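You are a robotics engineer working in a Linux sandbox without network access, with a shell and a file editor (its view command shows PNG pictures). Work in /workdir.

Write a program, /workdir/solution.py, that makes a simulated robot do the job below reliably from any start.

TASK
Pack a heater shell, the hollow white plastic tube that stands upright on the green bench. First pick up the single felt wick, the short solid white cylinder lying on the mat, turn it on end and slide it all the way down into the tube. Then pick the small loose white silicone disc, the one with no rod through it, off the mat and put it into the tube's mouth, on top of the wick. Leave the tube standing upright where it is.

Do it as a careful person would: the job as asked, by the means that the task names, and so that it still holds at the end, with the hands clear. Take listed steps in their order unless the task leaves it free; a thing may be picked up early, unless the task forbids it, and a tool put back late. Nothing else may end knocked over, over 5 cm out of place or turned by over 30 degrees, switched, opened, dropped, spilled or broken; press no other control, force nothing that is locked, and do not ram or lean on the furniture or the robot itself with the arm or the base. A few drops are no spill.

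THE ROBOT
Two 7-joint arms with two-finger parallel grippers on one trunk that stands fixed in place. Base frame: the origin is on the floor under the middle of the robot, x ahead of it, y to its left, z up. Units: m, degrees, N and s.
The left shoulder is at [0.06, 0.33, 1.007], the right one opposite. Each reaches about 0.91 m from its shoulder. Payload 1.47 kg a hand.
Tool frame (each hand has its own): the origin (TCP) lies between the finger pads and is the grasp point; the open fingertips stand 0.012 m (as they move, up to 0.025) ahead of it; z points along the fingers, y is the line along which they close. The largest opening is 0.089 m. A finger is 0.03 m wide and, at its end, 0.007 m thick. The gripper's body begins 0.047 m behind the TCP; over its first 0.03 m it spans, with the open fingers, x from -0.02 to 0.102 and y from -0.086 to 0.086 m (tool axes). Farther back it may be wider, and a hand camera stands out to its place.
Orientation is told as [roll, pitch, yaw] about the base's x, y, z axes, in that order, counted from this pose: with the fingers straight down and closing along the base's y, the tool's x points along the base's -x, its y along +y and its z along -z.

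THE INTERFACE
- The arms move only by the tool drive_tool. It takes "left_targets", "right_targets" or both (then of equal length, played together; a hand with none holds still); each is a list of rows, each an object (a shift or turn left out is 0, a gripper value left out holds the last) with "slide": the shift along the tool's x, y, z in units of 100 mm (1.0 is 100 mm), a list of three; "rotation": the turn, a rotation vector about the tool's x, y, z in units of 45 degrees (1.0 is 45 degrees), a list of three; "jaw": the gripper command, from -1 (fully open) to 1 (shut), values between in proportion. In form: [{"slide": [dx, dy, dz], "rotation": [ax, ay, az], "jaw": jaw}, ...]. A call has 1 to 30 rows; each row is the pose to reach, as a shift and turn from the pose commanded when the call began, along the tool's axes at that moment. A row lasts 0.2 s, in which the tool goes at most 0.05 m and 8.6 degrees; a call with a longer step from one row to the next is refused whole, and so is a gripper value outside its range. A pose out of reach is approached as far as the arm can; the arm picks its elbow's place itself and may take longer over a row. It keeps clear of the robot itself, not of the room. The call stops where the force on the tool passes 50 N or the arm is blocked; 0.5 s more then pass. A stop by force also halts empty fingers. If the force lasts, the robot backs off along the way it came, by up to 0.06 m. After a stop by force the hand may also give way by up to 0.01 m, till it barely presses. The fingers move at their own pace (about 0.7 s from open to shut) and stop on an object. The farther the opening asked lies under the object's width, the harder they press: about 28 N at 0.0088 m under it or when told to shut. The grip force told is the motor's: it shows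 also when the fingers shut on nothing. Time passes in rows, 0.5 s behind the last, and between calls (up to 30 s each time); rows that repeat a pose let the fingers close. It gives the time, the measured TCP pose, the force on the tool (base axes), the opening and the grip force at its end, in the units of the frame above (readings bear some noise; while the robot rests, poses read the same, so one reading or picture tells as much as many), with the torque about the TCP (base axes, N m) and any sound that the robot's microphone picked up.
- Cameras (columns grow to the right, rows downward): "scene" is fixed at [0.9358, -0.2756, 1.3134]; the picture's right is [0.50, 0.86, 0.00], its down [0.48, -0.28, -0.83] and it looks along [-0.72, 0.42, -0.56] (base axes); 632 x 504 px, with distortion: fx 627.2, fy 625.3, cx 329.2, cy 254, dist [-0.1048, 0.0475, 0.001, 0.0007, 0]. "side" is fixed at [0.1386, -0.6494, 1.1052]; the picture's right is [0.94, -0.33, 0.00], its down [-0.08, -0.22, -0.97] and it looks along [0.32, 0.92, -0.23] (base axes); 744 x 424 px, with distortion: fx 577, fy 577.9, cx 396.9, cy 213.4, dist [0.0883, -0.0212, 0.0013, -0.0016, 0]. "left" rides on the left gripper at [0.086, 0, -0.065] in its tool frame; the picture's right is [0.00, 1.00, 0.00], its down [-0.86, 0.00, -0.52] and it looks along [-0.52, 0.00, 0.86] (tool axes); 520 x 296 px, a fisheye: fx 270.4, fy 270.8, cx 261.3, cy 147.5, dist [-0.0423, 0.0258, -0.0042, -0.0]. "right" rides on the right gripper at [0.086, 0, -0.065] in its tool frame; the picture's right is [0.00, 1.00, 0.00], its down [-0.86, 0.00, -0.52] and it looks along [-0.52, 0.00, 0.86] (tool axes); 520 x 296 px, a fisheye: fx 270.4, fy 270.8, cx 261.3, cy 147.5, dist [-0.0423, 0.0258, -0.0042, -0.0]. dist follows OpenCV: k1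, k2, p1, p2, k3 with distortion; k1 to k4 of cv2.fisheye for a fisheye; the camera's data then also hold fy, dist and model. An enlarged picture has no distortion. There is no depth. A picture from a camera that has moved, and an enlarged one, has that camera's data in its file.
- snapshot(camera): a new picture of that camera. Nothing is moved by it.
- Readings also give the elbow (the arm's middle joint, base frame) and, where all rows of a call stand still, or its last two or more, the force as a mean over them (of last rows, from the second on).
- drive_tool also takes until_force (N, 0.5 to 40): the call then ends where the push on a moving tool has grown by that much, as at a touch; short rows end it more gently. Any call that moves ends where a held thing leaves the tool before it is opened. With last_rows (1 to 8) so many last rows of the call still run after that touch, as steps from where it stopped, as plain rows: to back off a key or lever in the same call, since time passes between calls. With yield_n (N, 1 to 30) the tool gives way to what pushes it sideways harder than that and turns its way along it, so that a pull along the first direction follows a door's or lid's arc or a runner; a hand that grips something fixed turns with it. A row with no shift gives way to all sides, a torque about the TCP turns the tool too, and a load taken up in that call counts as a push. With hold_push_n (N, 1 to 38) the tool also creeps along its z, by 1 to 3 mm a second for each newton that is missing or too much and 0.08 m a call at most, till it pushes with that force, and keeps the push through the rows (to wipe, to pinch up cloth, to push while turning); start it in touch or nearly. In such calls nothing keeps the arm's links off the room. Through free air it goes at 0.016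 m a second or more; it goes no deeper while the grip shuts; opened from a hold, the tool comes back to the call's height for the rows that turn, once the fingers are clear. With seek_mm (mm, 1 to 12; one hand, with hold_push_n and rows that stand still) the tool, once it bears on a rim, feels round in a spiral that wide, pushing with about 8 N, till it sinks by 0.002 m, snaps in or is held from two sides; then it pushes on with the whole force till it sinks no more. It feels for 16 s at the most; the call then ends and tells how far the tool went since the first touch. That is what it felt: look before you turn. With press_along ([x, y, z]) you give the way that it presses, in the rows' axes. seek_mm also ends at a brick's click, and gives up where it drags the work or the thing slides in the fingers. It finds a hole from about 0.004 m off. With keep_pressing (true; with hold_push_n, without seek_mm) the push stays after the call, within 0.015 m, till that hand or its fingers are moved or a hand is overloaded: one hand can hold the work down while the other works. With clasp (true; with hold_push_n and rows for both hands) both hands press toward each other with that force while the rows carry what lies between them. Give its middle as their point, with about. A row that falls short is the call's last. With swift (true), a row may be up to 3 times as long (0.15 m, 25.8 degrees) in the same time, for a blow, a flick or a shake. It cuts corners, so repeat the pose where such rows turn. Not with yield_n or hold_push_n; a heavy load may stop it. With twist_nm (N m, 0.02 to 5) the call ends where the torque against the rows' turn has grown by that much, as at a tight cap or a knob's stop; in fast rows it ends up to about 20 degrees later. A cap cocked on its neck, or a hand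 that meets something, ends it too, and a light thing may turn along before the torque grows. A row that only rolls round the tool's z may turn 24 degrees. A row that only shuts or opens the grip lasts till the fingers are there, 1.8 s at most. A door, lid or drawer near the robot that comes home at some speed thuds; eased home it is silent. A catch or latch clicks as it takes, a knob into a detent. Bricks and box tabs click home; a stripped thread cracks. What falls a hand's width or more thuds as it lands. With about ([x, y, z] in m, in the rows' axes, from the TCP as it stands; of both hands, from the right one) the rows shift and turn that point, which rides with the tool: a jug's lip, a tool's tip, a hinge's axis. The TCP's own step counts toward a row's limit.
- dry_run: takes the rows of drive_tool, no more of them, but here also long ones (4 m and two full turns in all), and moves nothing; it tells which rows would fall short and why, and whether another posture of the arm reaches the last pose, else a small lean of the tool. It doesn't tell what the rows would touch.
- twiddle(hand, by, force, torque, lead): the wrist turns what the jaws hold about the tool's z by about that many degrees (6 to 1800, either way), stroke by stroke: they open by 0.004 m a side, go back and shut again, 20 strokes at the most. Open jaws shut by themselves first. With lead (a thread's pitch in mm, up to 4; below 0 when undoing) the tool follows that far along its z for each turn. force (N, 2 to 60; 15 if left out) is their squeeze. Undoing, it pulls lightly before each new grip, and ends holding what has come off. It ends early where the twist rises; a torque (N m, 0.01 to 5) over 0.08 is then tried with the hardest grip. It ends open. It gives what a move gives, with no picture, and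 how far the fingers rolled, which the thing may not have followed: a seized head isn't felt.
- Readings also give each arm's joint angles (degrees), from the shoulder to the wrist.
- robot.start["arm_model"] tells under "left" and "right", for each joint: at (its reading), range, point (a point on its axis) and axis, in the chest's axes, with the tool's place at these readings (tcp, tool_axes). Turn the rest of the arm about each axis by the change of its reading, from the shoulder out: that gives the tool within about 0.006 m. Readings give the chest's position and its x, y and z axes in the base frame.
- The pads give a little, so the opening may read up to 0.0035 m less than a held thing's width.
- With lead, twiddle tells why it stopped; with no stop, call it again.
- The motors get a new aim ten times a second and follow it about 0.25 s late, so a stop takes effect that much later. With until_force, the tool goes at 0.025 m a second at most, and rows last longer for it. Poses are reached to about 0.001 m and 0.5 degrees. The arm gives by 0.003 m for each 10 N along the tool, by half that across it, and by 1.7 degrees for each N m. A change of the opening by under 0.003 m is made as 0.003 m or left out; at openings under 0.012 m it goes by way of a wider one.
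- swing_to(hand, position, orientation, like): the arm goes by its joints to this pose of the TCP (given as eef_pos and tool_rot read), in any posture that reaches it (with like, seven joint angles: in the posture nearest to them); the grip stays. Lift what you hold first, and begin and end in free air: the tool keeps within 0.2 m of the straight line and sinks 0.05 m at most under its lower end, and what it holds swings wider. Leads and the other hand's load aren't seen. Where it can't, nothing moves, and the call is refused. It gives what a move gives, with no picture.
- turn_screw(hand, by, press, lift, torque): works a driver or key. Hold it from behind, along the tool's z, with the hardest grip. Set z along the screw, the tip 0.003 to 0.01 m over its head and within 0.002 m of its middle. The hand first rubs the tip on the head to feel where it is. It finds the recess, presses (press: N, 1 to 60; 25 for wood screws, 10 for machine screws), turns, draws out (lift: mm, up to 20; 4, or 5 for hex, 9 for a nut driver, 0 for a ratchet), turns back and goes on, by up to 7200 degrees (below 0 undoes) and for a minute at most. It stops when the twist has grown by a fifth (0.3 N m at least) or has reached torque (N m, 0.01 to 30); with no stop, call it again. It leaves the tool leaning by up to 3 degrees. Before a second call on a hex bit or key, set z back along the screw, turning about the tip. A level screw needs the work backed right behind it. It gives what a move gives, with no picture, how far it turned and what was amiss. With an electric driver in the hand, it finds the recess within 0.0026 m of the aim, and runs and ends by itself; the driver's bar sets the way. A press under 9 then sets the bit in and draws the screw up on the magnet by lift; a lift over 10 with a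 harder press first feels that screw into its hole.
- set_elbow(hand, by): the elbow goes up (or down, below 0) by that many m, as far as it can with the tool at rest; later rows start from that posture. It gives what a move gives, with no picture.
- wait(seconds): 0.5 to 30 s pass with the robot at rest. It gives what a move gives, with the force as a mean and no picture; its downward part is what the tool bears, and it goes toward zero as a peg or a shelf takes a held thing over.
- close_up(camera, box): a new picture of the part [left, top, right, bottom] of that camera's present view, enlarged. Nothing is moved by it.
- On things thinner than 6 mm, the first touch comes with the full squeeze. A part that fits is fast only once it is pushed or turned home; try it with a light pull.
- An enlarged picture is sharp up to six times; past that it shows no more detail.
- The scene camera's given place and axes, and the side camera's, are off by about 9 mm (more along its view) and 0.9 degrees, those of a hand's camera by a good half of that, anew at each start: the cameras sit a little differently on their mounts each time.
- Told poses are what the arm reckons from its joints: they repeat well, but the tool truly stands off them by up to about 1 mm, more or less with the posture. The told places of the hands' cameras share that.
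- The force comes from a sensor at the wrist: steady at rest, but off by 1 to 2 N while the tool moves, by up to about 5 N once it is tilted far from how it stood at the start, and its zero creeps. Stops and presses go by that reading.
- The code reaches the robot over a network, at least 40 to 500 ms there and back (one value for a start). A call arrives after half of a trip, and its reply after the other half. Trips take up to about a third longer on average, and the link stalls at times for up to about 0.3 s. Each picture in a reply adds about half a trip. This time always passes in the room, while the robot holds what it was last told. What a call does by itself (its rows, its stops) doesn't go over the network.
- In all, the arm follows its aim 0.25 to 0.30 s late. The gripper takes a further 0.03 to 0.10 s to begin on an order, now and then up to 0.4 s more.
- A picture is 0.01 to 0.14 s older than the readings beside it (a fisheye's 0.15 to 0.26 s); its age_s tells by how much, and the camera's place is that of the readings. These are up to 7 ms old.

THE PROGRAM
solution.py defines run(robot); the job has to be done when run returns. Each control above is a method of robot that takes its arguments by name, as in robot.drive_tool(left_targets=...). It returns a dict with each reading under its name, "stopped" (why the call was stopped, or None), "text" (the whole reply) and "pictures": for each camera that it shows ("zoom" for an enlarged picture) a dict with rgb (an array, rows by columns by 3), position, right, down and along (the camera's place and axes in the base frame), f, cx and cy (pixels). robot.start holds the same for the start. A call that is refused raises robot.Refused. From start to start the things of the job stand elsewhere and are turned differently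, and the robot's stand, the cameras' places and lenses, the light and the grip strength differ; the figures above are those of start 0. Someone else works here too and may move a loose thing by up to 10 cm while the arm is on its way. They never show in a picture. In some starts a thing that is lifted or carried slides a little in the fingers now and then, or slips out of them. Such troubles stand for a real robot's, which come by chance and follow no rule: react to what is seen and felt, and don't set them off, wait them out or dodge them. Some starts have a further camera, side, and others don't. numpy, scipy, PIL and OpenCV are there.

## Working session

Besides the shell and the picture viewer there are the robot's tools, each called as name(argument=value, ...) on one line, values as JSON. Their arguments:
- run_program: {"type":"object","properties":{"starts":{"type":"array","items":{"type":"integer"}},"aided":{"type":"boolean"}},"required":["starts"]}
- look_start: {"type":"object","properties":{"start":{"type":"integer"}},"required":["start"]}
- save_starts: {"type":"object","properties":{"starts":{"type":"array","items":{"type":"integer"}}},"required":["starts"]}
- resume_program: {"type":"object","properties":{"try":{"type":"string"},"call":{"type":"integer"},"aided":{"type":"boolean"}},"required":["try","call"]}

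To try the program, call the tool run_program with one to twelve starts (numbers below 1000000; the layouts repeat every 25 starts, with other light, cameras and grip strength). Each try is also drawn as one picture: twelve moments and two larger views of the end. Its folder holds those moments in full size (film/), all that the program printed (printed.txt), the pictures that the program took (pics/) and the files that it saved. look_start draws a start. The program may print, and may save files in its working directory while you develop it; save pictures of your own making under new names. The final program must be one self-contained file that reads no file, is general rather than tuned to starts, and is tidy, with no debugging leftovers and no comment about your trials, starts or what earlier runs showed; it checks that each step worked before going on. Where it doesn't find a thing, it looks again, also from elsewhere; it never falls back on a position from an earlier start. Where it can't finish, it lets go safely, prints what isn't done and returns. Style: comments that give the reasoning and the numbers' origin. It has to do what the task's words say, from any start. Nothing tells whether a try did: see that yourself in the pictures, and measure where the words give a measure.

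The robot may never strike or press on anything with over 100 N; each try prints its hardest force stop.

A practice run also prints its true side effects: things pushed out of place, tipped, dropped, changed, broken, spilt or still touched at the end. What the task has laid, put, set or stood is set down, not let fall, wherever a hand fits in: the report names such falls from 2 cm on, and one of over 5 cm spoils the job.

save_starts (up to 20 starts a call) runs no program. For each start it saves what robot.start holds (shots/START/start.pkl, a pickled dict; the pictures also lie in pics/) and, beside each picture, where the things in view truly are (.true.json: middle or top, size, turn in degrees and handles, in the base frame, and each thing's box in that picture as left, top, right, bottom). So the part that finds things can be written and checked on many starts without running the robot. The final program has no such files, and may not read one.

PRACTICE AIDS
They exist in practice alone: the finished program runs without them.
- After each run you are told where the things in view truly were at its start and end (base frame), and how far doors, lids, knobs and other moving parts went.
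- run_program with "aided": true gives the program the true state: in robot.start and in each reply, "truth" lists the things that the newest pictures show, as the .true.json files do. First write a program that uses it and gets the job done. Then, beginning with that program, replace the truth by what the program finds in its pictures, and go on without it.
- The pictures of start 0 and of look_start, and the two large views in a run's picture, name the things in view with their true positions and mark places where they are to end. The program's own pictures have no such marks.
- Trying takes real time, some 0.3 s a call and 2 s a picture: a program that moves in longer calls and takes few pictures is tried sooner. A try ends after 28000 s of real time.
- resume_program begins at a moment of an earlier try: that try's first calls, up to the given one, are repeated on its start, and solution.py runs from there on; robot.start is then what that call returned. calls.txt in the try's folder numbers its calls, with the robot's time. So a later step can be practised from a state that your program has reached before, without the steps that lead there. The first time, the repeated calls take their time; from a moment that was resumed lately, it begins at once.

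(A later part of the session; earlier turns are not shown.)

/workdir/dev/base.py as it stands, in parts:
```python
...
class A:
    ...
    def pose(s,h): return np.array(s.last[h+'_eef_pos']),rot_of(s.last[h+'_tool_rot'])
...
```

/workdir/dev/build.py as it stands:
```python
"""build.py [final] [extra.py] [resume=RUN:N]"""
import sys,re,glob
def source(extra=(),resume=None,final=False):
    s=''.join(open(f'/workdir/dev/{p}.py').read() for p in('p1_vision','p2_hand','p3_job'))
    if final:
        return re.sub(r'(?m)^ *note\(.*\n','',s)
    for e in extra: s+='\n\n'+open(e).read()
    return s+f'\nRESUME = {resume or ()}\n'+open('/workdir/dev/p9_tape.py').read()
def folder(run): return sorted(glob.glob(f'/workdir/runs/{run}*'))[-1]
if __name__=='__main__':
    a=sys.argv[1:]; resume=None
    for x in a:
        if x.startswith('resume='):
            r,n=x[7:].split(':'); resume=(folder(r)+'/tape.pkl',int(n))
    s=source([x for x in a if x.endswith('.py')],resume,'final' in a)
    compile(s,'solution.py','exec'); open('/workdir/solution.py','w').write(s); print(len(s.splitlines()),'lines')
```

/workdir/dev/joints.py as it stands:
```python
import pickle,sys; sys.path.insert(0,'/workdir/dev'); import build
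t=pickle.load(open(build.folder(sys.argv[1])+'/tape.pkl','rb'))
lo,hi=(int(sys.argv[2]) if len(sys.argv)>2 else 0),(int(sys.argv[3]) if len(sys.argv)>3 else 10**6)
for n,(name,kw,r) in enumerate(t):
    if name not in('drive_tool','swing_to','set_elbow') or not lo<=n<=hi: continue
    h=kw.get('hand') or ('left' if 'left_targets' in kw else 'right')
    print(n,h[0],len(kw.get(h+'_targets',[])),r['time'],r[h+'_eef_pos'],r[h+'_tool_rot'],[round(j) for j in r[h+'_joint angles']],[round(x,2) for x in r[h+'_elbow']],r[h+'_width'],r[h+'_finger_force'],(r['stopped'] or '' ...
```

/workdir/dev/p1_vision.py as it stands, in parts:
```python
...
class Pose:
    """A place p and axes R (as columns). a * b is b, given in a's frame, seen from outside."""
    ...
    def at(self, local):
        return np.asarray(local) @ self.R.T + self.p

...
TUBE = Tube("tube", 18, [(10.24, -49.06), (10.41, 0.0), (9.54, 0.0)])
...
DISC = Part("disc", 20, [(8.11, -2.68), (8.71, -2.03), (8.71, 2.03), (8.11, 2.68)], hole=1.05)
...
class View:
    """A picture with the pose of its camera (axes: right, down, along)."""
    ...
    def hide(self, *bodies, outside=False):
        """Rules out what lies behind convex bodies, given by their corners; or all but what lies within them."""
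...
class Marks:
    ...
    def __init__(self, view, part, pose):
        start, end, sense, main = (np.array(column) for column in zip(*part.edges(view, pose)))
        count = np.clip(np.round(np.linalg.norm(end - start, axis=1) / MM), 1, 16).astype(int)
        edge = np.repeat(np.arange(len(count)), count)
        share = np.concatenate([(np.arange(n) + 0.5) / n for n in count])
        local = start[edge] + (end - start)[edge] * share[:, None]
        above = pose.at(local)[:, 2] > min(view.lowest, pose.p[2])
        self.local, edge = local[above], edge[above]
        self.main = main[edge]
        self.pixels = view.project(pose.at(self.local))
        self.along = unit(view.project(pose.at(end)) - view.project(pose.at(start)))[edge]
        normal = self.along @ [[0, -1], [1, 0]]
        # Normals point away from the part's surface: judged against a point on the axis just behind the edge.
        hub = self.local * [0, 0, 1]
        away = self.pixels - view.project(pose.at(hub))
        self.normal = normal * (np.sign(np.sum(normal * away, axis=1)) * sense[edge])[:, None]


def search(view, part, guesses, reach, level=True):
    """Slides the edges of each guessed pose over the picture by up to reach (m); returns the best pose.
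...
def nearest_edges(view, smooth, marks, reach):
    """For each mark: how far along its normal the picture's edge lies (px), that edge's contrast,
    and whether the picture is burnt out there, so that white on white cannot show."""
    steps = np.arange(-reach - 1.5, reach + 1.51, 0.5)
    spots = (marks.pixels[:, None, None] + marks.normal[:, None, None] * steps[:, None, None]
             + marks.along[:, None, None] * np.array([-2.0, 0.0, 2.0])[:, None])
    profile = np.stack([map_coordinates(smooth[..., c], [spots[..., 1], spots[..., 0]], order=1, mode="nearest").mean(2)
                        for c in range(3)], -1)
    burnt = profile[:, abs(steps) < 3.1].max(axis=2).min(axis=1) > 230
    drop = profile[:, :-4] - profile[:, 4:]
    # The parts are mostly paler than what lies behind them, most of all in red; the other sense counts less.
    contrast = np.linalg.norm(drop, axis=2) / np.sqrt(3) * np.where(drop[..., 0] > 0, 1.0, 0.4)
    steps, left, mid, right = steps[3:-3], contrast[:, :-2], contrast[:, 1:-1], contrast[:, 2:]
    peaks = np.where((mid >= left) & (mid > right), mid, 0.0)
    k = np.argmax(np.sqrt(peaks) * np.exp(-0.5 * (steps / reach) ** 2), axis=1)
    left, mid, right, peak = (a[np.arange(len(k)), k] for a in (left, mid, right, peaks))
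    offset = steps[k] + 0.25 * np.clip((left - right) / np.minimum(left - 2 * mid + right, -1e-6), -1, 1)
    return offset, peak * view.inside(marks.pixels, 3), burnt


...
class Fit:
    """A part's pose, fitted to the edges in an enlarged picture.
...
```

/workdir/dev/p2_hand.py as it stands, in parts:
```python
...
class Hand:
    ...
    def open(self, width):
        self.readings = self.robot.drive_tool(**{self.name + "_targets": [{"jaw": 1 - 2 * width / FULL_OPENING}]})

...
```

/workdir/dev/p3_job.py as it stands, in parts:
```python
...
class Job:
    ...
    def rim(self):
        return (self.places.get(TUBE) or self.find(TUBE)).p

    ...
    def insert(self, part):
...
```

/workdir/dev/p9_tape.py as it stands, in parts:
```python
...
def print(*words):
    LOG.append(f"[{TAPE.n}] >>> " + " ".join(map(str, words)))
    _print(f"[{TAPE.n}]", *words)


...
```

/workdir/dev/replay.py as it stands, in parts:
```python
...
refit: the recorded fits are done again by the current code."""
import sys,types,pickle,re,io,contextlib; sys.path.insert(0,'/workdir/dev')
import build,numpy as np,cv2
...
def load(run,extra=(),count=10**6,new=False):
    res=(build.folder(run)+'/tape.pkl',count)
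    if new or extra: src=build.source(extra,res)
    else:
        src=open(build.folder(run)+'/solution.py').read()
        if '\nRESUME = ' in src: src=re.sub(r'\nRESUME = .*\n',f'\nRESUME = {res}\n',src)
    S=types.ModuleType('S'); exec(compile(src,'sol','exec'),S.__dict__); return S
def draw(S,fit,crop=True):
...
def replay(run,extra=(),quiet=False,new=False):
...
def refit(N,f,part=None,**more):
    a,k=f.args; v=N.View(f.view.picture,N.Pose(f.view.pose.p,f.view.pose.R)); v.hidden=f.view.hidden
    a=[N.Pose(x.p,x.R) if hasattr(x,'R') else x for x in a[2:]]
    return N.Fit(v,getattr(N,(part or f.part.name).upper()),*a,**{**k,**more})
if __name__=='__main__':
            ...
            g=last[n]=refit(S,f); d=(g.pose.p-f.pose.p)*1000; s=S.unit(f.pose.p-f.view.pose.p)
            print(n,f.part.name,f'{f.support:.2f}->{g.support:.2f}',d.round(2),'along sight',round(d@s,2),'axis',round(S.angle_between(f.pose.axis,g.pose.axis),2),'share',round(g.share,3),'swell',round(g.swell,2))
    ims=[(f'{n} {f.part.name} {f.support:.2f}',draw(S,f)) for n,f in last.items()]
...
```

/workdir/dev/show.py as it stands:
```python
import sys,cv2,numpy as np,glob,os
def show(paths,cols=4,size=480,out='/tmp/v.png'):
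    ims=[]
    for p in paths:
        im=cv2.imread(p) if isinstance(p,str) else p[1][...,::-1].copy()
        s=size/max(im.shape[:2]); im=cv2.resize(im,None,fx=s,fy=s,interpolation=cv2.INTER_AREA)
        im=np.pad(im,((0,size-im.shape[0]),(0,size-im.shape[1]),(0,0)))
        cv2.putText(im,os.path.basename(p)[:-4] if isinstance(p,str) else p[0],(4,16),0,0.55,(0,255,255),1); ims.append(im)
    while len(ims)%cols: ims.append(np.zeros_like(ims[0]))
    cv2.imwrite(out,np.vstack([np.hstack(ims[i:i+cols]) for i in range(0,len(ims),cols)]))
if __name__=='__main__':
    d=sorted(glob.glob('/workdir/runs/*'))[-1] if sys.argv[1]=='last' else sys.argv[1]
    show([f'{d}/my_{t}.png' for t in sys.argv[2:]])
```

```bash
cd /workdir && cp dev/p1_vision.py /tmp/p1_before.py && python3 - <<'EOF'
def rep(a,b):
    global s
    assert s.count(a)==1,(s.count(a),a)
    s=s.replace(a,b)
p='/workdir/dev/p1_vision.py'; s=open(p).read()
rep('''        self.main = main[edge]
''','''        self.main = main[edge]
        # The parts are mostly paler than what lies behind them, so an edge of the other sense counts less.
        # The tube's rim faces the light and is always paler; its two edges could else be taken for each other.
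        self.contrary = np.where(self.main & (part is TUBE), 0.0, 0.4)
''')
rep('''    # The parts are mostly paler than what lies behind them, most of all in red; the other sense counts less.
    contrast = np.linalg.norm(drop, axis=2) / np.sqrt(3) * np.where(drop[..., 0] > 0, 1.0, 0.4)
''','''    # White differs from the green mat most in red, so red tells an edge's sense.
    contrast = np.linalg.norm(drop, axis=2) / np.sqrt(3) * np.where(drop[..., 0] > 0, 1.0, marks.contrary[:, None])
''')
open(p,'w').write(s)
EOF
cat > dev/regress.py <<'EOF'
"""regress.py RUN...: refits all recorded fits with the current code; prints those that change."""
import sys,glob,os; sys.path.insert(0,'/workdir/dev')
import replay as RP, numpy as np
for pat in sys.argv[1:]:
  for d in sorted(glob.glob(f'/workdir/runs/{pat}*')):
    run=os.path.basename(d); S,fits=RP.replay(run,quiet=True); N=RP.load(run,new=True); ds=[]
    for n,f in fits:
        g=RP.refit(N,f); dd=np.linalg.norm(g.pose.p-f.pose.p)*1e3
        if max(f.support,g.support)>0.55:
            ds.append(dd)
            if dd>0.6 or abs(f.support-g.support)>0.08: print(run,n,f.part.name,f'{f.support:.2f}->{g.support:.2f}',((g.pose.p-f.pose.p)*1e3).round(2))
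    print(run,'median change',np.median(ds).round(3))
EOF
python3 - <<'EOF'
import re
p='/workdir/dev/replay.py'; s=open(p).read()
s=s.replace("v.hidden=f.view.hidden","v.hidden=f.view.hidden; v.lowest=getattr(f.view,'lowest',-np.inf)")
s=s.replace("getattr(N,(part or f.part.name).upper())","getattr(N,part or ('SUNK_WICK' if f.part.name=='wick' and f.part.radius<0.008 else f.part.name.upper()))")
open(p,'w').write(s)
EOF
python3 dev/regress.py 013_start66 013_start65 012_start55 013_start58
```

```text
013_start66 10 tube 0.61->0.85 [-0.03  0.08 -0.33]
013_start66 21 tube 0.39->0.91 [-4.24  1.07 -8.15]
013_start66 46 tube 0.97->0.99 [-0.4  -0.18 -1.13]
013_start66 median change 0.0
013_start65 60 tube 0.95->0.86 [ 0.01  0.08 -0.19]
013_start65 median change 0.0
012_start55 median change 0.0
013_start58 median change 0.0
```

```bash
cd /workdir && python3 dev/build.py
```

```text
1064 lines
```

run_program(starts=[67,54,52,53,56,59,61,62])

```text
start 67: the program ran to its end; ended at 194 s after 149 calls; force stops 0; side effects: none; picture: runs/014_start67/film.png
truly, at the start (base frame, m): fibre wick middle [0.509, 0.085, 0.758], turned 45.0 degrees; first shell bore top [0.615, 0.12, 0.752], turned -45.0 degrees; sleeve tub lid middle [0.707, 0.283, 0.798], turned -44.0 degrees; plastic shell middle [0.615, 0.12, 0.775], turned -45.0 degrees; plastic shell middle [0.739, 0.521, 0.869], turned 45.0 degrees; top left small parts cabinet drawer middle [0.77, 0.552, 0.984], slid to 0.0 (shut 0.0, open 0.125); sleeve tub middle [0.707, 0.283, 0.775], turned -44.0 degrees; plastic shell middle [0.761, 0.543, 0.869], turned 49.0 degrees
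truly, at the end (base frame, m): fibre wick middle [0.615, 0.121, 0.77], turned 178.0 degrees; first shell bore top [0.615, 0.12, 0.752], turned -45.0 degrees; silicone disc middle [0.616, 0.121, 0.791], turned -95.0 degrees
truly, parts that move: top left small parts cabinet drawer slides from 0 (shut) to 125 (open) mm: 0 at the start, 0 to 0 on the way, 0 at the end; middle third small parts cabinet drawer slides from 0 (shut) to 125 (open) mm: 0 at the start, 0 to 0 on the way, 0 at the end; middle second small parts cabinet drawer slides from 0 (shut) to 125 (open) mm: 0 at the start, 0 to 0 on the way, 0 at the end; bottom third small parts cabinet drawer slides from 0 (shut) to 125 (open) mm: 0 at the start, 0 to 0 on the way, 0 at the end; top third small parts cabinet drawer slides from 0 (shut) to 125 (open) mm: 0 at the start, 0 to 0 on the way, 0 at the end; middle right small parts cabinet drawer slides from 0 (shut) to 125 (open) mm: 0 at the start, 0 to 0 on the way, 0 at the end; bottom second small parts cabinet drawer slides from 0 (shut) to 125 (open) mm: 0 at the start, 0 to 0 on the way, 0 at the end; bottom right small parts cabinet drawer slides from 0 (shut) to 125 (open) mm: 0 at the start, 0 to 0 on the way, 0 at the end
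[148] Done: the wick is at the bottom of the tube and the disc lies on it.

start 54: the program ran to its end; ended at 203 s after 129 calls; force stops 0; side effects: none; picture: runs/014_start54/film.png
truly, at the start (base frame, m): fibre wick middle [0.509, 0.085, 0.758], turned 45.0 degrees; first shell bore top [0.615, 0.12, 0.752], turned -45.0 degrees; plastic shell middle [0.615, 0.12, 0.775], turned -45.0 degrees; sleeve tub lid middle [0.707, 0.282, 0.798], turned -44.0 degrees
truly, at the end (base frame, m): fibre wick middle [0.616, 0.121, 0.77], turned 175.0 degrees; first shell bore top [0.615, 0.12, 0.752], turned -45.0 degrees; silicone disc middle [0.615, 0.12, 0.791], turned 23.0 degrees
truly, parts that move: middle third small parts cabinet drawer slides from 0 (shut) to 125 (open) mm: 0 at the start, 0 to 0 on the way, 0 at the end; middle right small parts cabinet drawer slides from 0 (shut) to 125 (open) mm: 0 at the start, 0 to 0 on the way, 0 at the end; bottom third small parts cabinet drawer slides from 0 (shut) to 125 (open) mm: 0 at the start, 0 to 0 on the way, 0 at the end; top third small parts cabinet drawer slides from 0 (shut) to 125 (open) mm: 0 at the start, 0 to 0 on the way, 0 at the end; middle second small parts cabinet drawer slides from 0 (shut) to 125 (open) mm: 0 at the start, 0 to 0 on the way, 0 at the end; bottom right small parts cabinet drawer slides from 0 (shut) to 125 (open) mm: 0 at the start, 0 to 0 on the way, 0 at the end; bottom second small parts cabinet drawer slides from 0 (shut) to 125 (open) mm: 0 at the start, 0 to 0 on the way, 0 at the end
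[128] Done: the wick is at the bottom of the tube and the disc lies on it.

start 52: the program ran to its end; ended at 167 s after 132 calls; force stops 0; side effects: none; picture: runs/014_start52/film.png
truly, at the start (base frame, m): fibre wick middle [0.509, -0.056, 0.758], turned 45.0 degrees; first shell bore top [0.615, -0.021, 0.752], turned -45.0 degrees; sleeve tub lid middle [0.707, 0.141, 0.798], turned -44.0 degrees; plastic shell middle [0.615, -0.021, 0.775], turned -45.0 degrees; sleeve tub middle [0.707, 0.141, 0.775], turned -44.0 degrees; plastic shell middle [0.739, 0.38, 0.869], turned 45.0 degrees; top left small parts cabinet drawer middle [0.77, 0.411, 0.984], slid to 0.0 (shut 0.0, open 0.125); plastic shell middle [0.761, 0.401, 0.869], turned 49.0 degrees; middle left small parts cabinet drawer middle [0.77, 0.411, 0.887], slid to 0.0 (shut 0.0, open 0.125); top second small parts cabinet drawer middle [0.839, 0.342, 0.984], slid to 0.0 (shut 0.0, open 0.125)
truly, at the end (base frame, m): fibre wick middle [0.616, -0.021, 0.77], turned 159.0 degrees; first shell bore top [0.615, -0.021, 0.752], turned -45.0 degrees; silicone disc middle [0.615, -0.021, 0.791], turned 13.0 degrees; top left small parts cabinet drawer middle [0.77, 0.411, 0.984], slid to 0.0 (shut 0.0, open 0.125)
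truly, parts that move: top left small parts cabinet drawer slides from 0 (shut) to 125 (open) mm: 0 at the start, 0 to 0 on the way, 0 at the end; middle left small parts cabinet drawer slides from 0 (shut) to 125 (open) mm: 0 at the start, 0 to 0 on the way, 0 at the end; top second small parts cabinet drawer slides from 0 (shut) to 125 (open) mm: 0 at the start, 0 to 0 on the way, 0 at the end; middle third small parts cabinet drawer slides from 0 (shut) to 125 (open) mm: 0 at the start, 0 to 0 on the way, 0 at the end; middle second small parts cabinet drawer slides from 0 (shut) to 125 (open) mm: 0 at the start, 0 to 0 on the way, 0 at the end; bottom third small parts cabinet drawer slides from 0 (shut) to 125 (open) mm: 0 at the start, 0 to 0 on the way, 0 at the end; top third small parts cabinet drawer slides from 0 (shut) to 125 (open) mm: 0 at the start, 0 to 0 on the way, 0 at the end; middle right small parts cabinet drawer slides from 0 (shut) to 125 (open) mm: 0 at the start, 0 to 0 on the way, 0 at the end
[131] Done: the wick is at the bottom of the tube and the disc lies on it.

start 53: the program ran to its end; ended at 201 s after 127 calls; force stops 0; side effects: none; picture: runs/014_start53/film.png
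truly, at the start (base frame, m): fibre wick middle [0.544, 0.049, 0.758], turned 45.0 degrees; first shell bore top [0.651, 0.085, 0.752], turned -45.0 degrees; plastic shell middle [0.651, 0.085, 0.775], turned -45.0 degrees
truly, at the end (base frame, m): fibre wick middle [0.651, 0.085, 0.77], turned 164.0 degrees; first shell bore top [0.651, 0.085, 0.752], turned -45.0 degrees; silicone disc middle [0.651, 0.085, 0.791], turned 109.0 degrees
truly, parts that move: middle third small parts cabinet drawer slides from 0 (shut) to 125 (open) mm: 0 at the start, 0 to 0 on the way, 0 at the end; middle right small parts cabinet drawer slides from 0 (shut) to 125 (open) mm: 0 at the start, 0 to 0 on the way, 0 at the end; bottom third small parts cabinet drawer slides from 0 (shut) to 125 (open) mm: 0 at the start, 0 to 0 on the way, 0 at the end; middle second small parts cabinet drawer slides from 0 (shut) to 125 (open) mm: 0 at the start, 0 to 0 on the way, 0 at the end; top third small parts cabinet drawer slides from 0 (shut) to 125 (open) mm: 0 at the start, 0 to 0 on the way, 0 at the end; bottom second small parts cabinet drawer slides from 0 (shut) to 125 (open) mm: 0 at the start, 0 to 0 on the way, 0 at the end; bottom right small parts cabinet drawer slides from 0 (shut) to 125 (open) mm: 0 at the start, 0 to 0 on the way, 0 at the end
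[126] Done: the wick is at the bottom of the tube and the disc lies on it.

start 56: the program ran to its end; ended at 162 s after 129 calls; force stops 0; side effects: none; picture: runs/014_start56/film.png
truly, at the start (base frame, m): fibre wick middle [0.474, 0.05, 0.758], turned 45.0 degrees; first shell bore top [0.58, 0.085, 0.752], turned -45.0 degrees; sleeve tub lid middle [0.672, 0.247, 0.798], turned -44.0 degrees; sleeve tub middle [0.672, 0.247, 0.775], turned -44.0 degrees; plastic shell middle [0.58, 0.085, 0.775], turned -45.0 degrees; plastic shell middle [0.704, 0.486, 0.869], turned 45.0 degrees; top left small parts cabinet drawer middle [0.735, 0.517, 0.984], slid to 0.0 (shut 0.0, open 0.125); plastic shell middle [0.725, 0.507, 0.869], turned 49.0 degrees; top second small parts cabinet drawer middle [0.804, 0.448, 0.984], slid to 0.0 (shut 0.0, open 0.125); middle left small parts cabinet drawer middle [0.735, 0.517, 0.887], slid to 0.0 (shut 0.0, open 0.125); plastic shell middle [0.746, 0.529, 0.869], turned 53.0 degrees; middle second small parts cabinet drawer middle [0.804, 0.448, 0.887], slid to 0.0 (shut 0.0, open 0.125); top third small parts cabinet drawer middle [0.872, 0.38, 0.984], slid to 0.0 (shut 0.0, open 0.125); bottom left small parts cabinet drawer middle [0.735, 0.517, 0.79], slid to 0.0 (shut 0.0, open 0.125)
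truly, at the end (base frame, m): fibre wick middle [0.58, 0.085, 0.77], turned 175.0 degrees; first shell bore top [0.58, 0.085, 0.752], turned -45.0 degrees; silicone disc middle [0.58, 0.085, 0.791], turned -26.0 degrees; top left small parts cabinet drawer middle [0.735, 0.517, 0.984], slid to 0.0 (shut 0.0, open 0.125); plastic shell middle [0.704, 0.486, 0.869], turned 45.0 degrees
truly, parts that move: top left small parts cabinet drawer slides from 0 (shut) to 125 (open) mm: 0 at the start, 0 to 0 on the way, 0 at the end; top second small parts cabinet drawer slides from 0 (shut) to 125 (open) mm: 0 at the start, 0 to 0 on the way, 0 at the end; middle left small parts cabinet drawer slides from 0 (shut) to 125 (open) mm: 0 at the start, 0 to 0 on the way, 0 at the end; middle second small parts cabinet drawer slides from 0 (shut) to 125 (open) mm: 0 at the start, 0 to 0 on the way, 0 at the end; top third small parts cabinet drawer slides from 0 (shut) to 125 (open) mm: 0 at the start, 0 to 0 on the way, 0 at the end; bottom left small parts cabinet drawer slides from 0 (shut) to 125 (open) mm: 0 at the start, 0 to 0 on the way, 0 at the end; middle third small parts cabinet drawer slides from 0 (shut) to 125 (open) mm: 0 at the start, 0 to 0 on the way, 0 at the end; bottom third small parts cabinet drawer slides from 0 (shut) to 125 (open) mm: 0 at the start, 0 to 0 on the way, 0 at the end
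[128] Done: the wick is at the bottom of the tube and the disc lies on it.

start 59: the program ran to its end; ended at 251 s after 152 calls; force stops 0; side effects: none; picture: runs/014_start59/film.png
truly, at the start (base frame, m): fibre wick middle [0.509, -0.056, 0.758], turned 45.0 degrees; first shell bore top [0.615, -0.021, 0.752], turned -45.0 degrees; sleeve tub lid middle [0.707, 0.141, 0.798], turned -44.0 degrees; plastic shell middle [0.615, -0.021, 0.775], turned -45.0 degrees; sleeve tub middle [0.707, 0.141, 0.775], turned -44.0 degrees; plastic shell middle [0.739, 0.38, 0.869], turned 45.0 degrees; top left small parts cabinet drawer middle [0.77, 0.411, 0.984], slid to 0.0 (shut 0.0, open 0.125); plastic shell middle [0.761, 0.401, 0.869], turned 49.0 degrees; middle left small parts cabinet drawer middle [0.77, 0.411, 0.887], slid to 0.0 (shut 0.0, open 0.125); top second small parts cabinet drawer middle [0.839, 0.342, 0.984], slid to 0.0 (shut 0.0, open 0.125)
truly, at the end (base frame, m): fibre wick middle [0.615, -0.021, 0.77], turned 163.0 degrees; first shell bore top [0.615, -0.021, 0.752], turned -45.0 degrees; silicone disc middle [0.616, -0.021, 0.791], turned -48.0 degrees; top left small parts cabinet drawer middle [0.77, 0.411, 0.984], slid to 0.0 (shut 0.0, open 0.125)
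truly, parts that move: top left small parts cabinet drawer slides from 0 (shut) to 125 (open) mm: 0 at the start, 0 to 0 on the way, 0 at the end; middle left small parts cabinet drawer slides from 0 (shut) to 125 (open) mm: 0 at the start, 0 to 0 on the way, 0 at the end; top second small parts cabinet drawer slides from 0 (shut) to 125 (open) mm: 0 at the start, 0 to 0 on the way, 0 at the end; middle third small parts cabinet drawer slides from 0 (shut) to 125 (open) mm: 0 at the start, 0 to 0 on the way, 0 at the end; middle second small parts cabinet drawer slides from 0 (shut) to 125 (open) mm: 0 at the start, 0 to 0 on the way, 0 at the end; bottom third small parts cabinet drawer slides from 0 (shut) to 125 (open) mm: 0 at the start, 0 to 0 on the way, 0 at the end; top third small parts cabinet drawer slides from 0 (shut) to 125 (open) mm: 0 at the start, 0 to 0 on the way, 0 at the end; bottom second small parts cabinet drawer slides from 0 (shut) to 125 (open) mm: 0 at the start, 0 to 0 on the way, 0 at the end
[151] Done: the wick is at the bottom of the tube and the disc lies on it.

start 61: the program ran to its end; ended at 740 s after 503 calls; force stops 0; side effects: none; picture: runs/014_start61/film.png
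truly, at the start (base frame, m): fibre wick middle [0.509, 0.014, 0.758], turned 45.0 degrees; first shell bore top [0.615, 0.05, 0.752], turned -45.0 degrees; plastic shell middle [0.615, 0.05, 0.775], turned -45.0 degrees; sleeve tub lid middle [0.707, 0.212, 0.798], turned -44.0 degrees; sleeve tub middle [0.707, 0.212, 0.775], turned -44.0 degrees
truly, at the end (base frame, m): fibre wick middle [0.616, 0.05, 0.77], turned 169.0 degrees; first shell bore top [0.615, 0.05, 0.752], turned -45.0 degrees; silicone disc middle [0.615, 0.05, 0.796], turned 45.0 degrees; top left small parts cabinet drawer middle [0.77, 0.482, 0.984], slid to 0.0 (shut 0.0, open 0.125)
truly, parts that move: top left small parts cabinet drawer slides from 0 (shut) to 125 (open) mm: 0 at the start, 0 to 0 on the way, 0 at the end; middle third small parts cabinet drawer slides from 0 (shut) to 125 (open) mm: 0 at the start, 0 to 0 on the way, 0 at the end; middle second small parts cabinet drawer slides from 0 (shut) to 125 (open) mm: 0 at the start, 0 to 0 on the way, 0 at the end; bottom third small parts cabinet drawer slides from 0 (shut) to 125 (open) mm: 0 at the start, 0 to 0 on the way, 0 at the end; top third small parts cabinet drawer slides from 0 (shut) to 125 (open) mm: 0 at the start, 0 to 0 on the way, 0 at the end; middle right small parts cabinet drawer slides from 0 (shut) to 125 (open) mm: 0 at the start, 0 to 0 on the way, 0 at the end; bottom second small parts cabinet drawer slides from 0 (shut) to 125 (open) mm: 0 at the start, 0 to 0 on the way, 0 at the end; bottom right small parts cabinet drawer slides from 0 (shut) to 125 (open) mm: 0 at the start, 0 to 0 on the way, 0 at the end
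[122] While packing the disc: the right arm stopped: stopped in row 1 (right hand): the held thing left the tool; the commanded pose is now the measured one
[175] While packing the disc: the disc is nowhere to be seen
[226] While packing the disc: the disc is nowhere to be seen
[277] While packing the disc: the disc is nowhere to be seen
[327] While packing the disc: the disc is nowhere to be seen
[378] While packing the disc: the disc is nowhere to be seen
[429] While packing the disc: the disc is nowhere to be seen
[481] While packing the disc: the disc is nowhere to be seen
[502] Not done: the wick is in the tube, but the disc is not seen lying on it.

start 62: the program ran to its end; ended at 174 s after 130 calls; force stops 0; side effects: none; picture: runs/014_start62/film.png
truly, at the start (base frame, m): fibre wick middle [0.474, 0.049, 0.758], turned 45.0 degrees; first shell bore top [0.58, 0.085, 0.752], turned -45.0 degrees; plastic shell middle [0.58, 0.085, 0.775], turned -45.0 degrees; sleeve tub lid middle [0.672, 0.247, 0.798], turned -44.0 degrees; sleeve tub middle [0.672, 0.247, 0.775], turned -44.0 degrees; plastic shell middle [0.704, 0.486, 0.869], turned 45.0 degrees; top left small parts cabinet drawer middle [0.735, 0.517, 0.984], slid to 0.0 (shut 0.0, open 0.125)
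truly, at the end (base frame, m): fibre wick middle [0.581, 0.085, 0.77], turned 178.0 degrees; first shell bore top [0.58, 0.085, 0.752], turned -45.0 degrees; silicone disc middle [0.579, 0.085, 0.791], turned -123.0 degrees
truly, parts that move: top left small parts cabinet drawer slides from 0 (shut) to 125 (open) mm: 0 at the start, 0 to 0 on the way, 0 at the end; middle third small parts cabinet drawer slides from 0 (shut) to 125 (open) mm: 0 at the start, 0 to 0 on the way, 0 at the end; middle second small parts cabinet drawer slides from 0 (shut) to 125 (open) mm: 0 at the start, 0 to 0 on the way, 0 at the end; bottom third small parts cabinet drawer slides from 0 (shut) to 125 (open) mm: 0 at the start, 0 to 0 on the way, 0 at the end; top third small parts cabinet drawer slides from 0 (shut) to 125 (open) mm: 0 at the start, 0 to 0 on the way, 0 at the end; middle right small parts cabinet drawer slides from 0 (shut) to 125 (open) mm: 0 at the start, 0 to 0 on the way, 0 at the end; bottom second small parts cabinet drawer slides from 0 (shut) to 125 (open) mm: 0 at the start, 0 to 0 on the way, 0 at the end; bottom right small parts cabinet drawer slides from 0 (shut) to 125 (open) mm: 0 at the start, 0 to 0 on the way, 0 at the end
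[129] Done: the wick is at the bottom of the tube and the disc lies on it.
```

```bash
cd /workdir && awk -F'[][]' '$2>=74 && $2<=145' runs/014_start61/log.txt; python3 dev/joints.py 014_start61 112 124; python3 dev/replay.py 014_start61 95 145
```

```text
[74] settle [-0.09, -0.5, 0.19]
[76] settle [0.41, -0.1, 0.09]
[78] settle [0.1, -0.09, 0.03]
[79] in hand [-20.93, 0.18, 21.14] 82.34 0.93 0.79 0.56
[83] in hand [-19.81, 0.35, 19.85] 83.54 0.88 0.79 0.56
[83] entered 20.41 of 23.21 False [0.06, -0.76] [-31.3, 79.0, 64.2, 96.7, 38.2, 33.2, -127.9]
[90] measure tube [615.16, 48.69, 799.49] [0.01, 0.0, 1.0] 1.0
[91] seated wick [-0.04, 0.14, -0.08] 1.68 1.0
[96] measure disc [542.56, -131.23, 751.45] [0.0, -0.01, 1.0] 1.0
[102] measure disc [542.14, -130.74, 751.81] [0.02, 0.01, 1.0] 1.0
[102] grip right [40.0, 20.0] 5.02
[106] measure disc [543.15, -131.82, 752.48] [0.01, -0.0, 1.0] 0.99
[109] floor -0.12
[112] measure disc [543.25, -131.89, 752.37] [0.01, -0.0, 1.0] 0.99
[112] misjudged [0.0, 0.0, 0.19]
[114] settle [0.06, 0.05, 0.25]
[115] gripped 17.5 7.9
[115] held [-13.04, 0.0, 25.18] 20.3
[119] in hand [-12.93, -0.01, 26.02] 20.83 1.0 1.0 0.75
[120] rim [-0.03, 0.32, -0.11] 0.99 part at [-41.2, -28.61, 17.37]
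[122] >>> While packing the disc: the right arm stopped: stopped in row 1 (right hand): the held thing left the tool; the commanded pose is now the measured one
[127] measure tube [615.33, 48.83, 799.43] [0.01, 0.0, 1.0] 1.0
[128] seated disc [-1.04, -0.08, -0.21] 2.83 0.27
[132] measure tube [615.05, 49.01, 799.71] [0.0, -0.0, 1.0] 1.0
[133] seated disc [-0.51, 0.64, 0.8] 0.98 0.22
[137] measure tube [615.31, 49.16, 799.58] [0.0, -0.01, 1.0] 0.96
[138] seated disc [-0.26, -0.32, 1.56] 1.93 0.52
[142] measure tube [614.94, 48.82, 799.44] [0.01, 0.0, 1.0] 1.0
[143] seated disc [-1.02, 0.2, 0.85] 2.62 0.27
113 r 1 168.1 [0.5459, -0.1298, 0.7806] [0.1, 20.3, -140.1] [19, 21, 5, 132, 27, 8, -43] [0.2, -0.28, 1.26] 0.0293 0.1 
115 r 1 170.8 [0.5459, -0.1296, 0.7807] [0.1, 20.3, -140.1] [19, 21, 5, 132, 27, 8, -43] [0.2, -0.28, 1.26] 0.0175 7.9 
116 r 3 172.3 [0.5452, -0.1298, 0.7998] [0.1, 20.3, -140.1] [21, 18, 3, 132, 25, 11, -41] [0.19, -0.28, 1.27] 0.0175 7.7 
117 r 7 174.7 [0.5764, 0.0224, 0.8482] [0.2, 20.4, -145.4] [38, 26, -4, 110, 3, 23, -2] [0.2, -0.23, 1.25] 0.0168 5.8 
121 r 2 178.4 [0.6189, 0.0489, 0.8494] [-4.9, 20.8, -147.3] [32, 34, 1, 97, 8, 28, -7] [0.23, -0.22, 1.22] 0.0152 1.0 
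122 r 1 179.2 [0.6183, 0.0488, 0.8447] [-4.9, 20.8, -147.2] [32, 34, 1, 97, 8, 28, -7] [0.24, -0.22, 1.22] 0.014 0.0 stopped in row 1 (right hand): the held thing left the tool;
123 r 1 180.4 [0.6182, 0.049, 0.8738] [-4.9, 20.9, -147.3] [32, 32, 1, 96, 8, 31, -6] [0.23, -0.22, 1.23] 0.014 0.0 
124 r 1 181.8 [0.6181, 0.0491, 0.8734] [-4.9, 20.8, -147.2] [32, 32, 1, 96, 8, 31, -6] [0.23, -0.22, 1.23] 0.0601 0.1 
```

View /tmp/v.png

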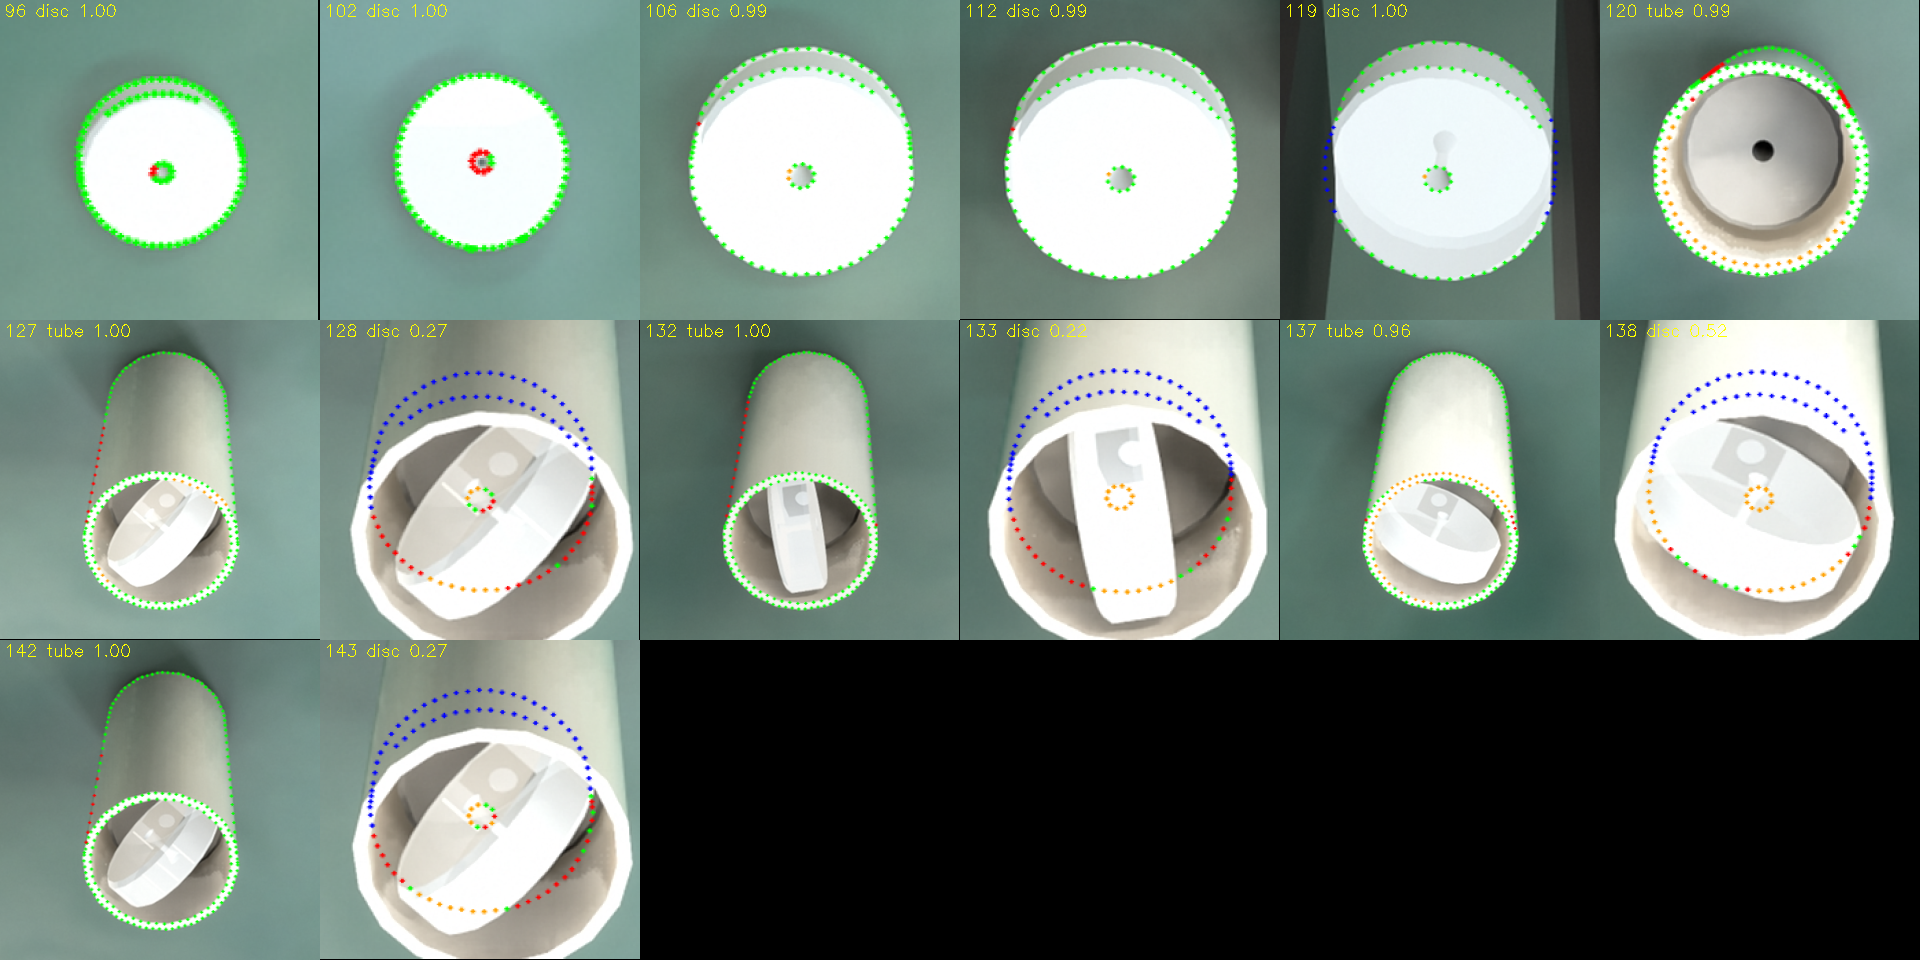

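```bash
cd /workdir && cat > /tmp/t2.py <<'EOF'
import sys,glob,os; sys.path.insert(0,'/workdir/dev')
import replay as RP, numpy as np
from show import show
ims=[]
for run in ('013_start66','013_start71','013_start65','014_start67','014_start59','014_start54','014_start52'):
    S,fits=RP.replay(run,quiet=True); N=RP.load(run,new=True); rim=None
    for n,f in fits:
        if f.part.name=='tube' and f.view.hidden.any(): rim=f.pose.p
        if f.part.name=='disc' and 'pinch' in f.args[1] and rim is not None:
            gap=(f.pose.p[2]-0.00268-rim[2])*1e3
            if gap>6: continue
            v=N.View(f.view.picture,N.Pose(f.view.pose.p,f.view.pose.R)); v.hidden=f.view.hidden.copy(); v.hide(f.pose.at(N.DISC.corners))
            e=N.Pose(rim); g=N.Fit(v,N.TUBE,N.search(v,N.TUBE,[e],1.5e-3),e,(1e-3,1e-3,.25e-3),1.0)
            y=f.way; x=np.cross(y,[0,0,-1]); B=np.c_[x,y,[0,0,1]]
            print(run,n,'gap',round(gap,2),'rim change',((g.pose.p-rim)@B*1e3).round(2),'offset old',((f.pose.p-rim)@B*1e3)[:2].round(2),'new',((f.pose.p-g.pose.p)@B*1e3)[:2].round(2),round(g.support,2))
            ims.append((f'{run[-2:]} {n} {g.support:.2f}',RP.draw(N,g,False)))
show(ims[:12],4,440)
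EOF
python3 /tmp/t2.py; grep -h "entered" runs/014*/log.txt | cut -c1-60
```

```text
013_start66 150 gap 2.53 rim change [ 0.14  0.09 -0.13] offset old [ 0.19 -0.04] new [ 0.05 -0.13] 0.68
013_start66 153 gap 0.44 rim change [0.01 0.22 0.02] offset old [ 0.34 -0.27] new [ 0.32 -0.5 ] 0.56
013_start66 166 gap 3.17 rim change [ 0.15 -0.14  0.01] offset old [ 0.18 -0.18] new [ 0.03 -0.04] 0.6
013_start66 169 gap -1.34 rim change [ 0.07 -0.13  0.07] offset old [-0.15  0.11] new [-0.22  0.24] 0.5
013_start71 117 gap 2.56 rim change [ 0.12  0.12 -0.09] offset old [ 0.06 -0.38] new [-0.06 -0.5 ] 0.61
013_start71 120 gap 0.2 rim change [-0.08 -0.46 -0.03] offset old [0.03 0.37] new [0.11 0.83] 0.49
013_start71 137 gap 3.32 rim change [-0.14 -0.2  -0.19] offset old [ 0.29 -0.4 ] new [ 0.43 -0.2 ] 0.69
013_start71 142 gap 2.84 rim change [-0.13 -0.06 -0.11] offset old [-0.02 -0.35] new [ 0.11 -0.29] 0.6
013_start71 145 gap -1.99 rim change [-0.46  0.03 -0.07] offset old [-0.55 -0.24] new [-0.09 -0.27] 0.36
013_start65 120 gap 3.37 rim change [-0.18 -0.24  0.  ] offset old [-0.11 -0.25] new [ 0.07 -0.01] 0.65
013_start65 123 gap -1.86 rim change [ 0.07 -0.45  0.09] offset old [0.16 0.02] new [0.09 0.47] 0.32
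014_start67 137 gap 3.15 rim change [-0.26 -0.08 -0.05] offset old [0.08 0.24] new [0.34 0.31] 0.8
014_start67 140 gap -2.06 rim change [-0.18  0.28 -0.08] offset old [-0.06  0.15] new [ 0.11 -0.13] 0.63
014_start59 140 gap 2.84 rim change [ 0.01  0.13 -0.08] offset old [-0.05  0.25] new [-0.05  0.13] 0.78
014_start59 143 gap -1.98 rim change [ 0.37  0.3  -0.08] offset old [0.01 0.25] new [-0.36 -0.04] 0.24
014_start54 117 gap 3.81 rim change [0.   0.18 0.05] offset old [ 0.13 -0.21] new [ 0.13 -0.38] 0.69
014_start54 120 gap -2.31 rim change [0.32 0.15 0.02] offset old [ 0.15 -0.33] new [-0.16 -0.48] 0.42
014_start52 120 gap 3.11 rim change [-0.14  0.06 -0.11] offset old [-0.06 -0.32] new [ 0.08 -0.38] 0.73
014_start52 123 gap -1.86 rim change [-0.06  0.06  0.05] offset old [-0.29  0.13] new [-0.23  0.07] 0.39
[75] entered 20.32 of 21.48 False [-0.09, -0.41] [-32.5, 63.
[123] entered 1.81 of 1.78 False [-0.29, -0.08] [36.4, 30.7,
[64] entered 20.8 of 22.23 False [0.31, 0.36] [-22.8, 84.0, 
[118] entered 1.73 of 2.04 False [0.16, 0.68] [35.7, 45.9, -
[72] entered 20.19 of 21.27 False [-0.63, 0.07] [-24.6, 94.0
[120] entered 2.26 of 2.28 False [0.02, 0.46] [27.9, 45.3, 1
[67] entered 20.97 of 22.03 False [-0.46, 0.52] [-28.9, 80.3
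[120] entered 1.21 of 1.74 False [0.07, -0.18] [33.9, 33.4, 
[74] entered -0.9 of 21.11 True [-0.17, 0.82] [-34.8, 61.5, 
[91] entered 19.95 of 21.02 False [0.04, 0.53] [-34.0, 64.0,
[143] entered 1.91 of 2.17 False [0.35, -0.14] [27.1, 30.6, 
[68] entered -1.24 of 23.14 True [0.36, -0.45] [-32.2, 76.6,
[83] entered 20.41 of 23.21 False [0.06, -0.76] [-31.3, 79.0
[71] entered 18.23 of 22.59 False [0.16, -1.53] [-29.3, 79.3
[121] entered 1.4 of 1.95 True [0.15, 0.03] [34.7, 35.4, 4.3
[65] entered 21.44 of 21.92 False [-0.32, 0.74] [-23.1, 88.5
[140] entered 1.98 of 1.61 False [0.18, -0.19] [-9.6, 27.5, 
```

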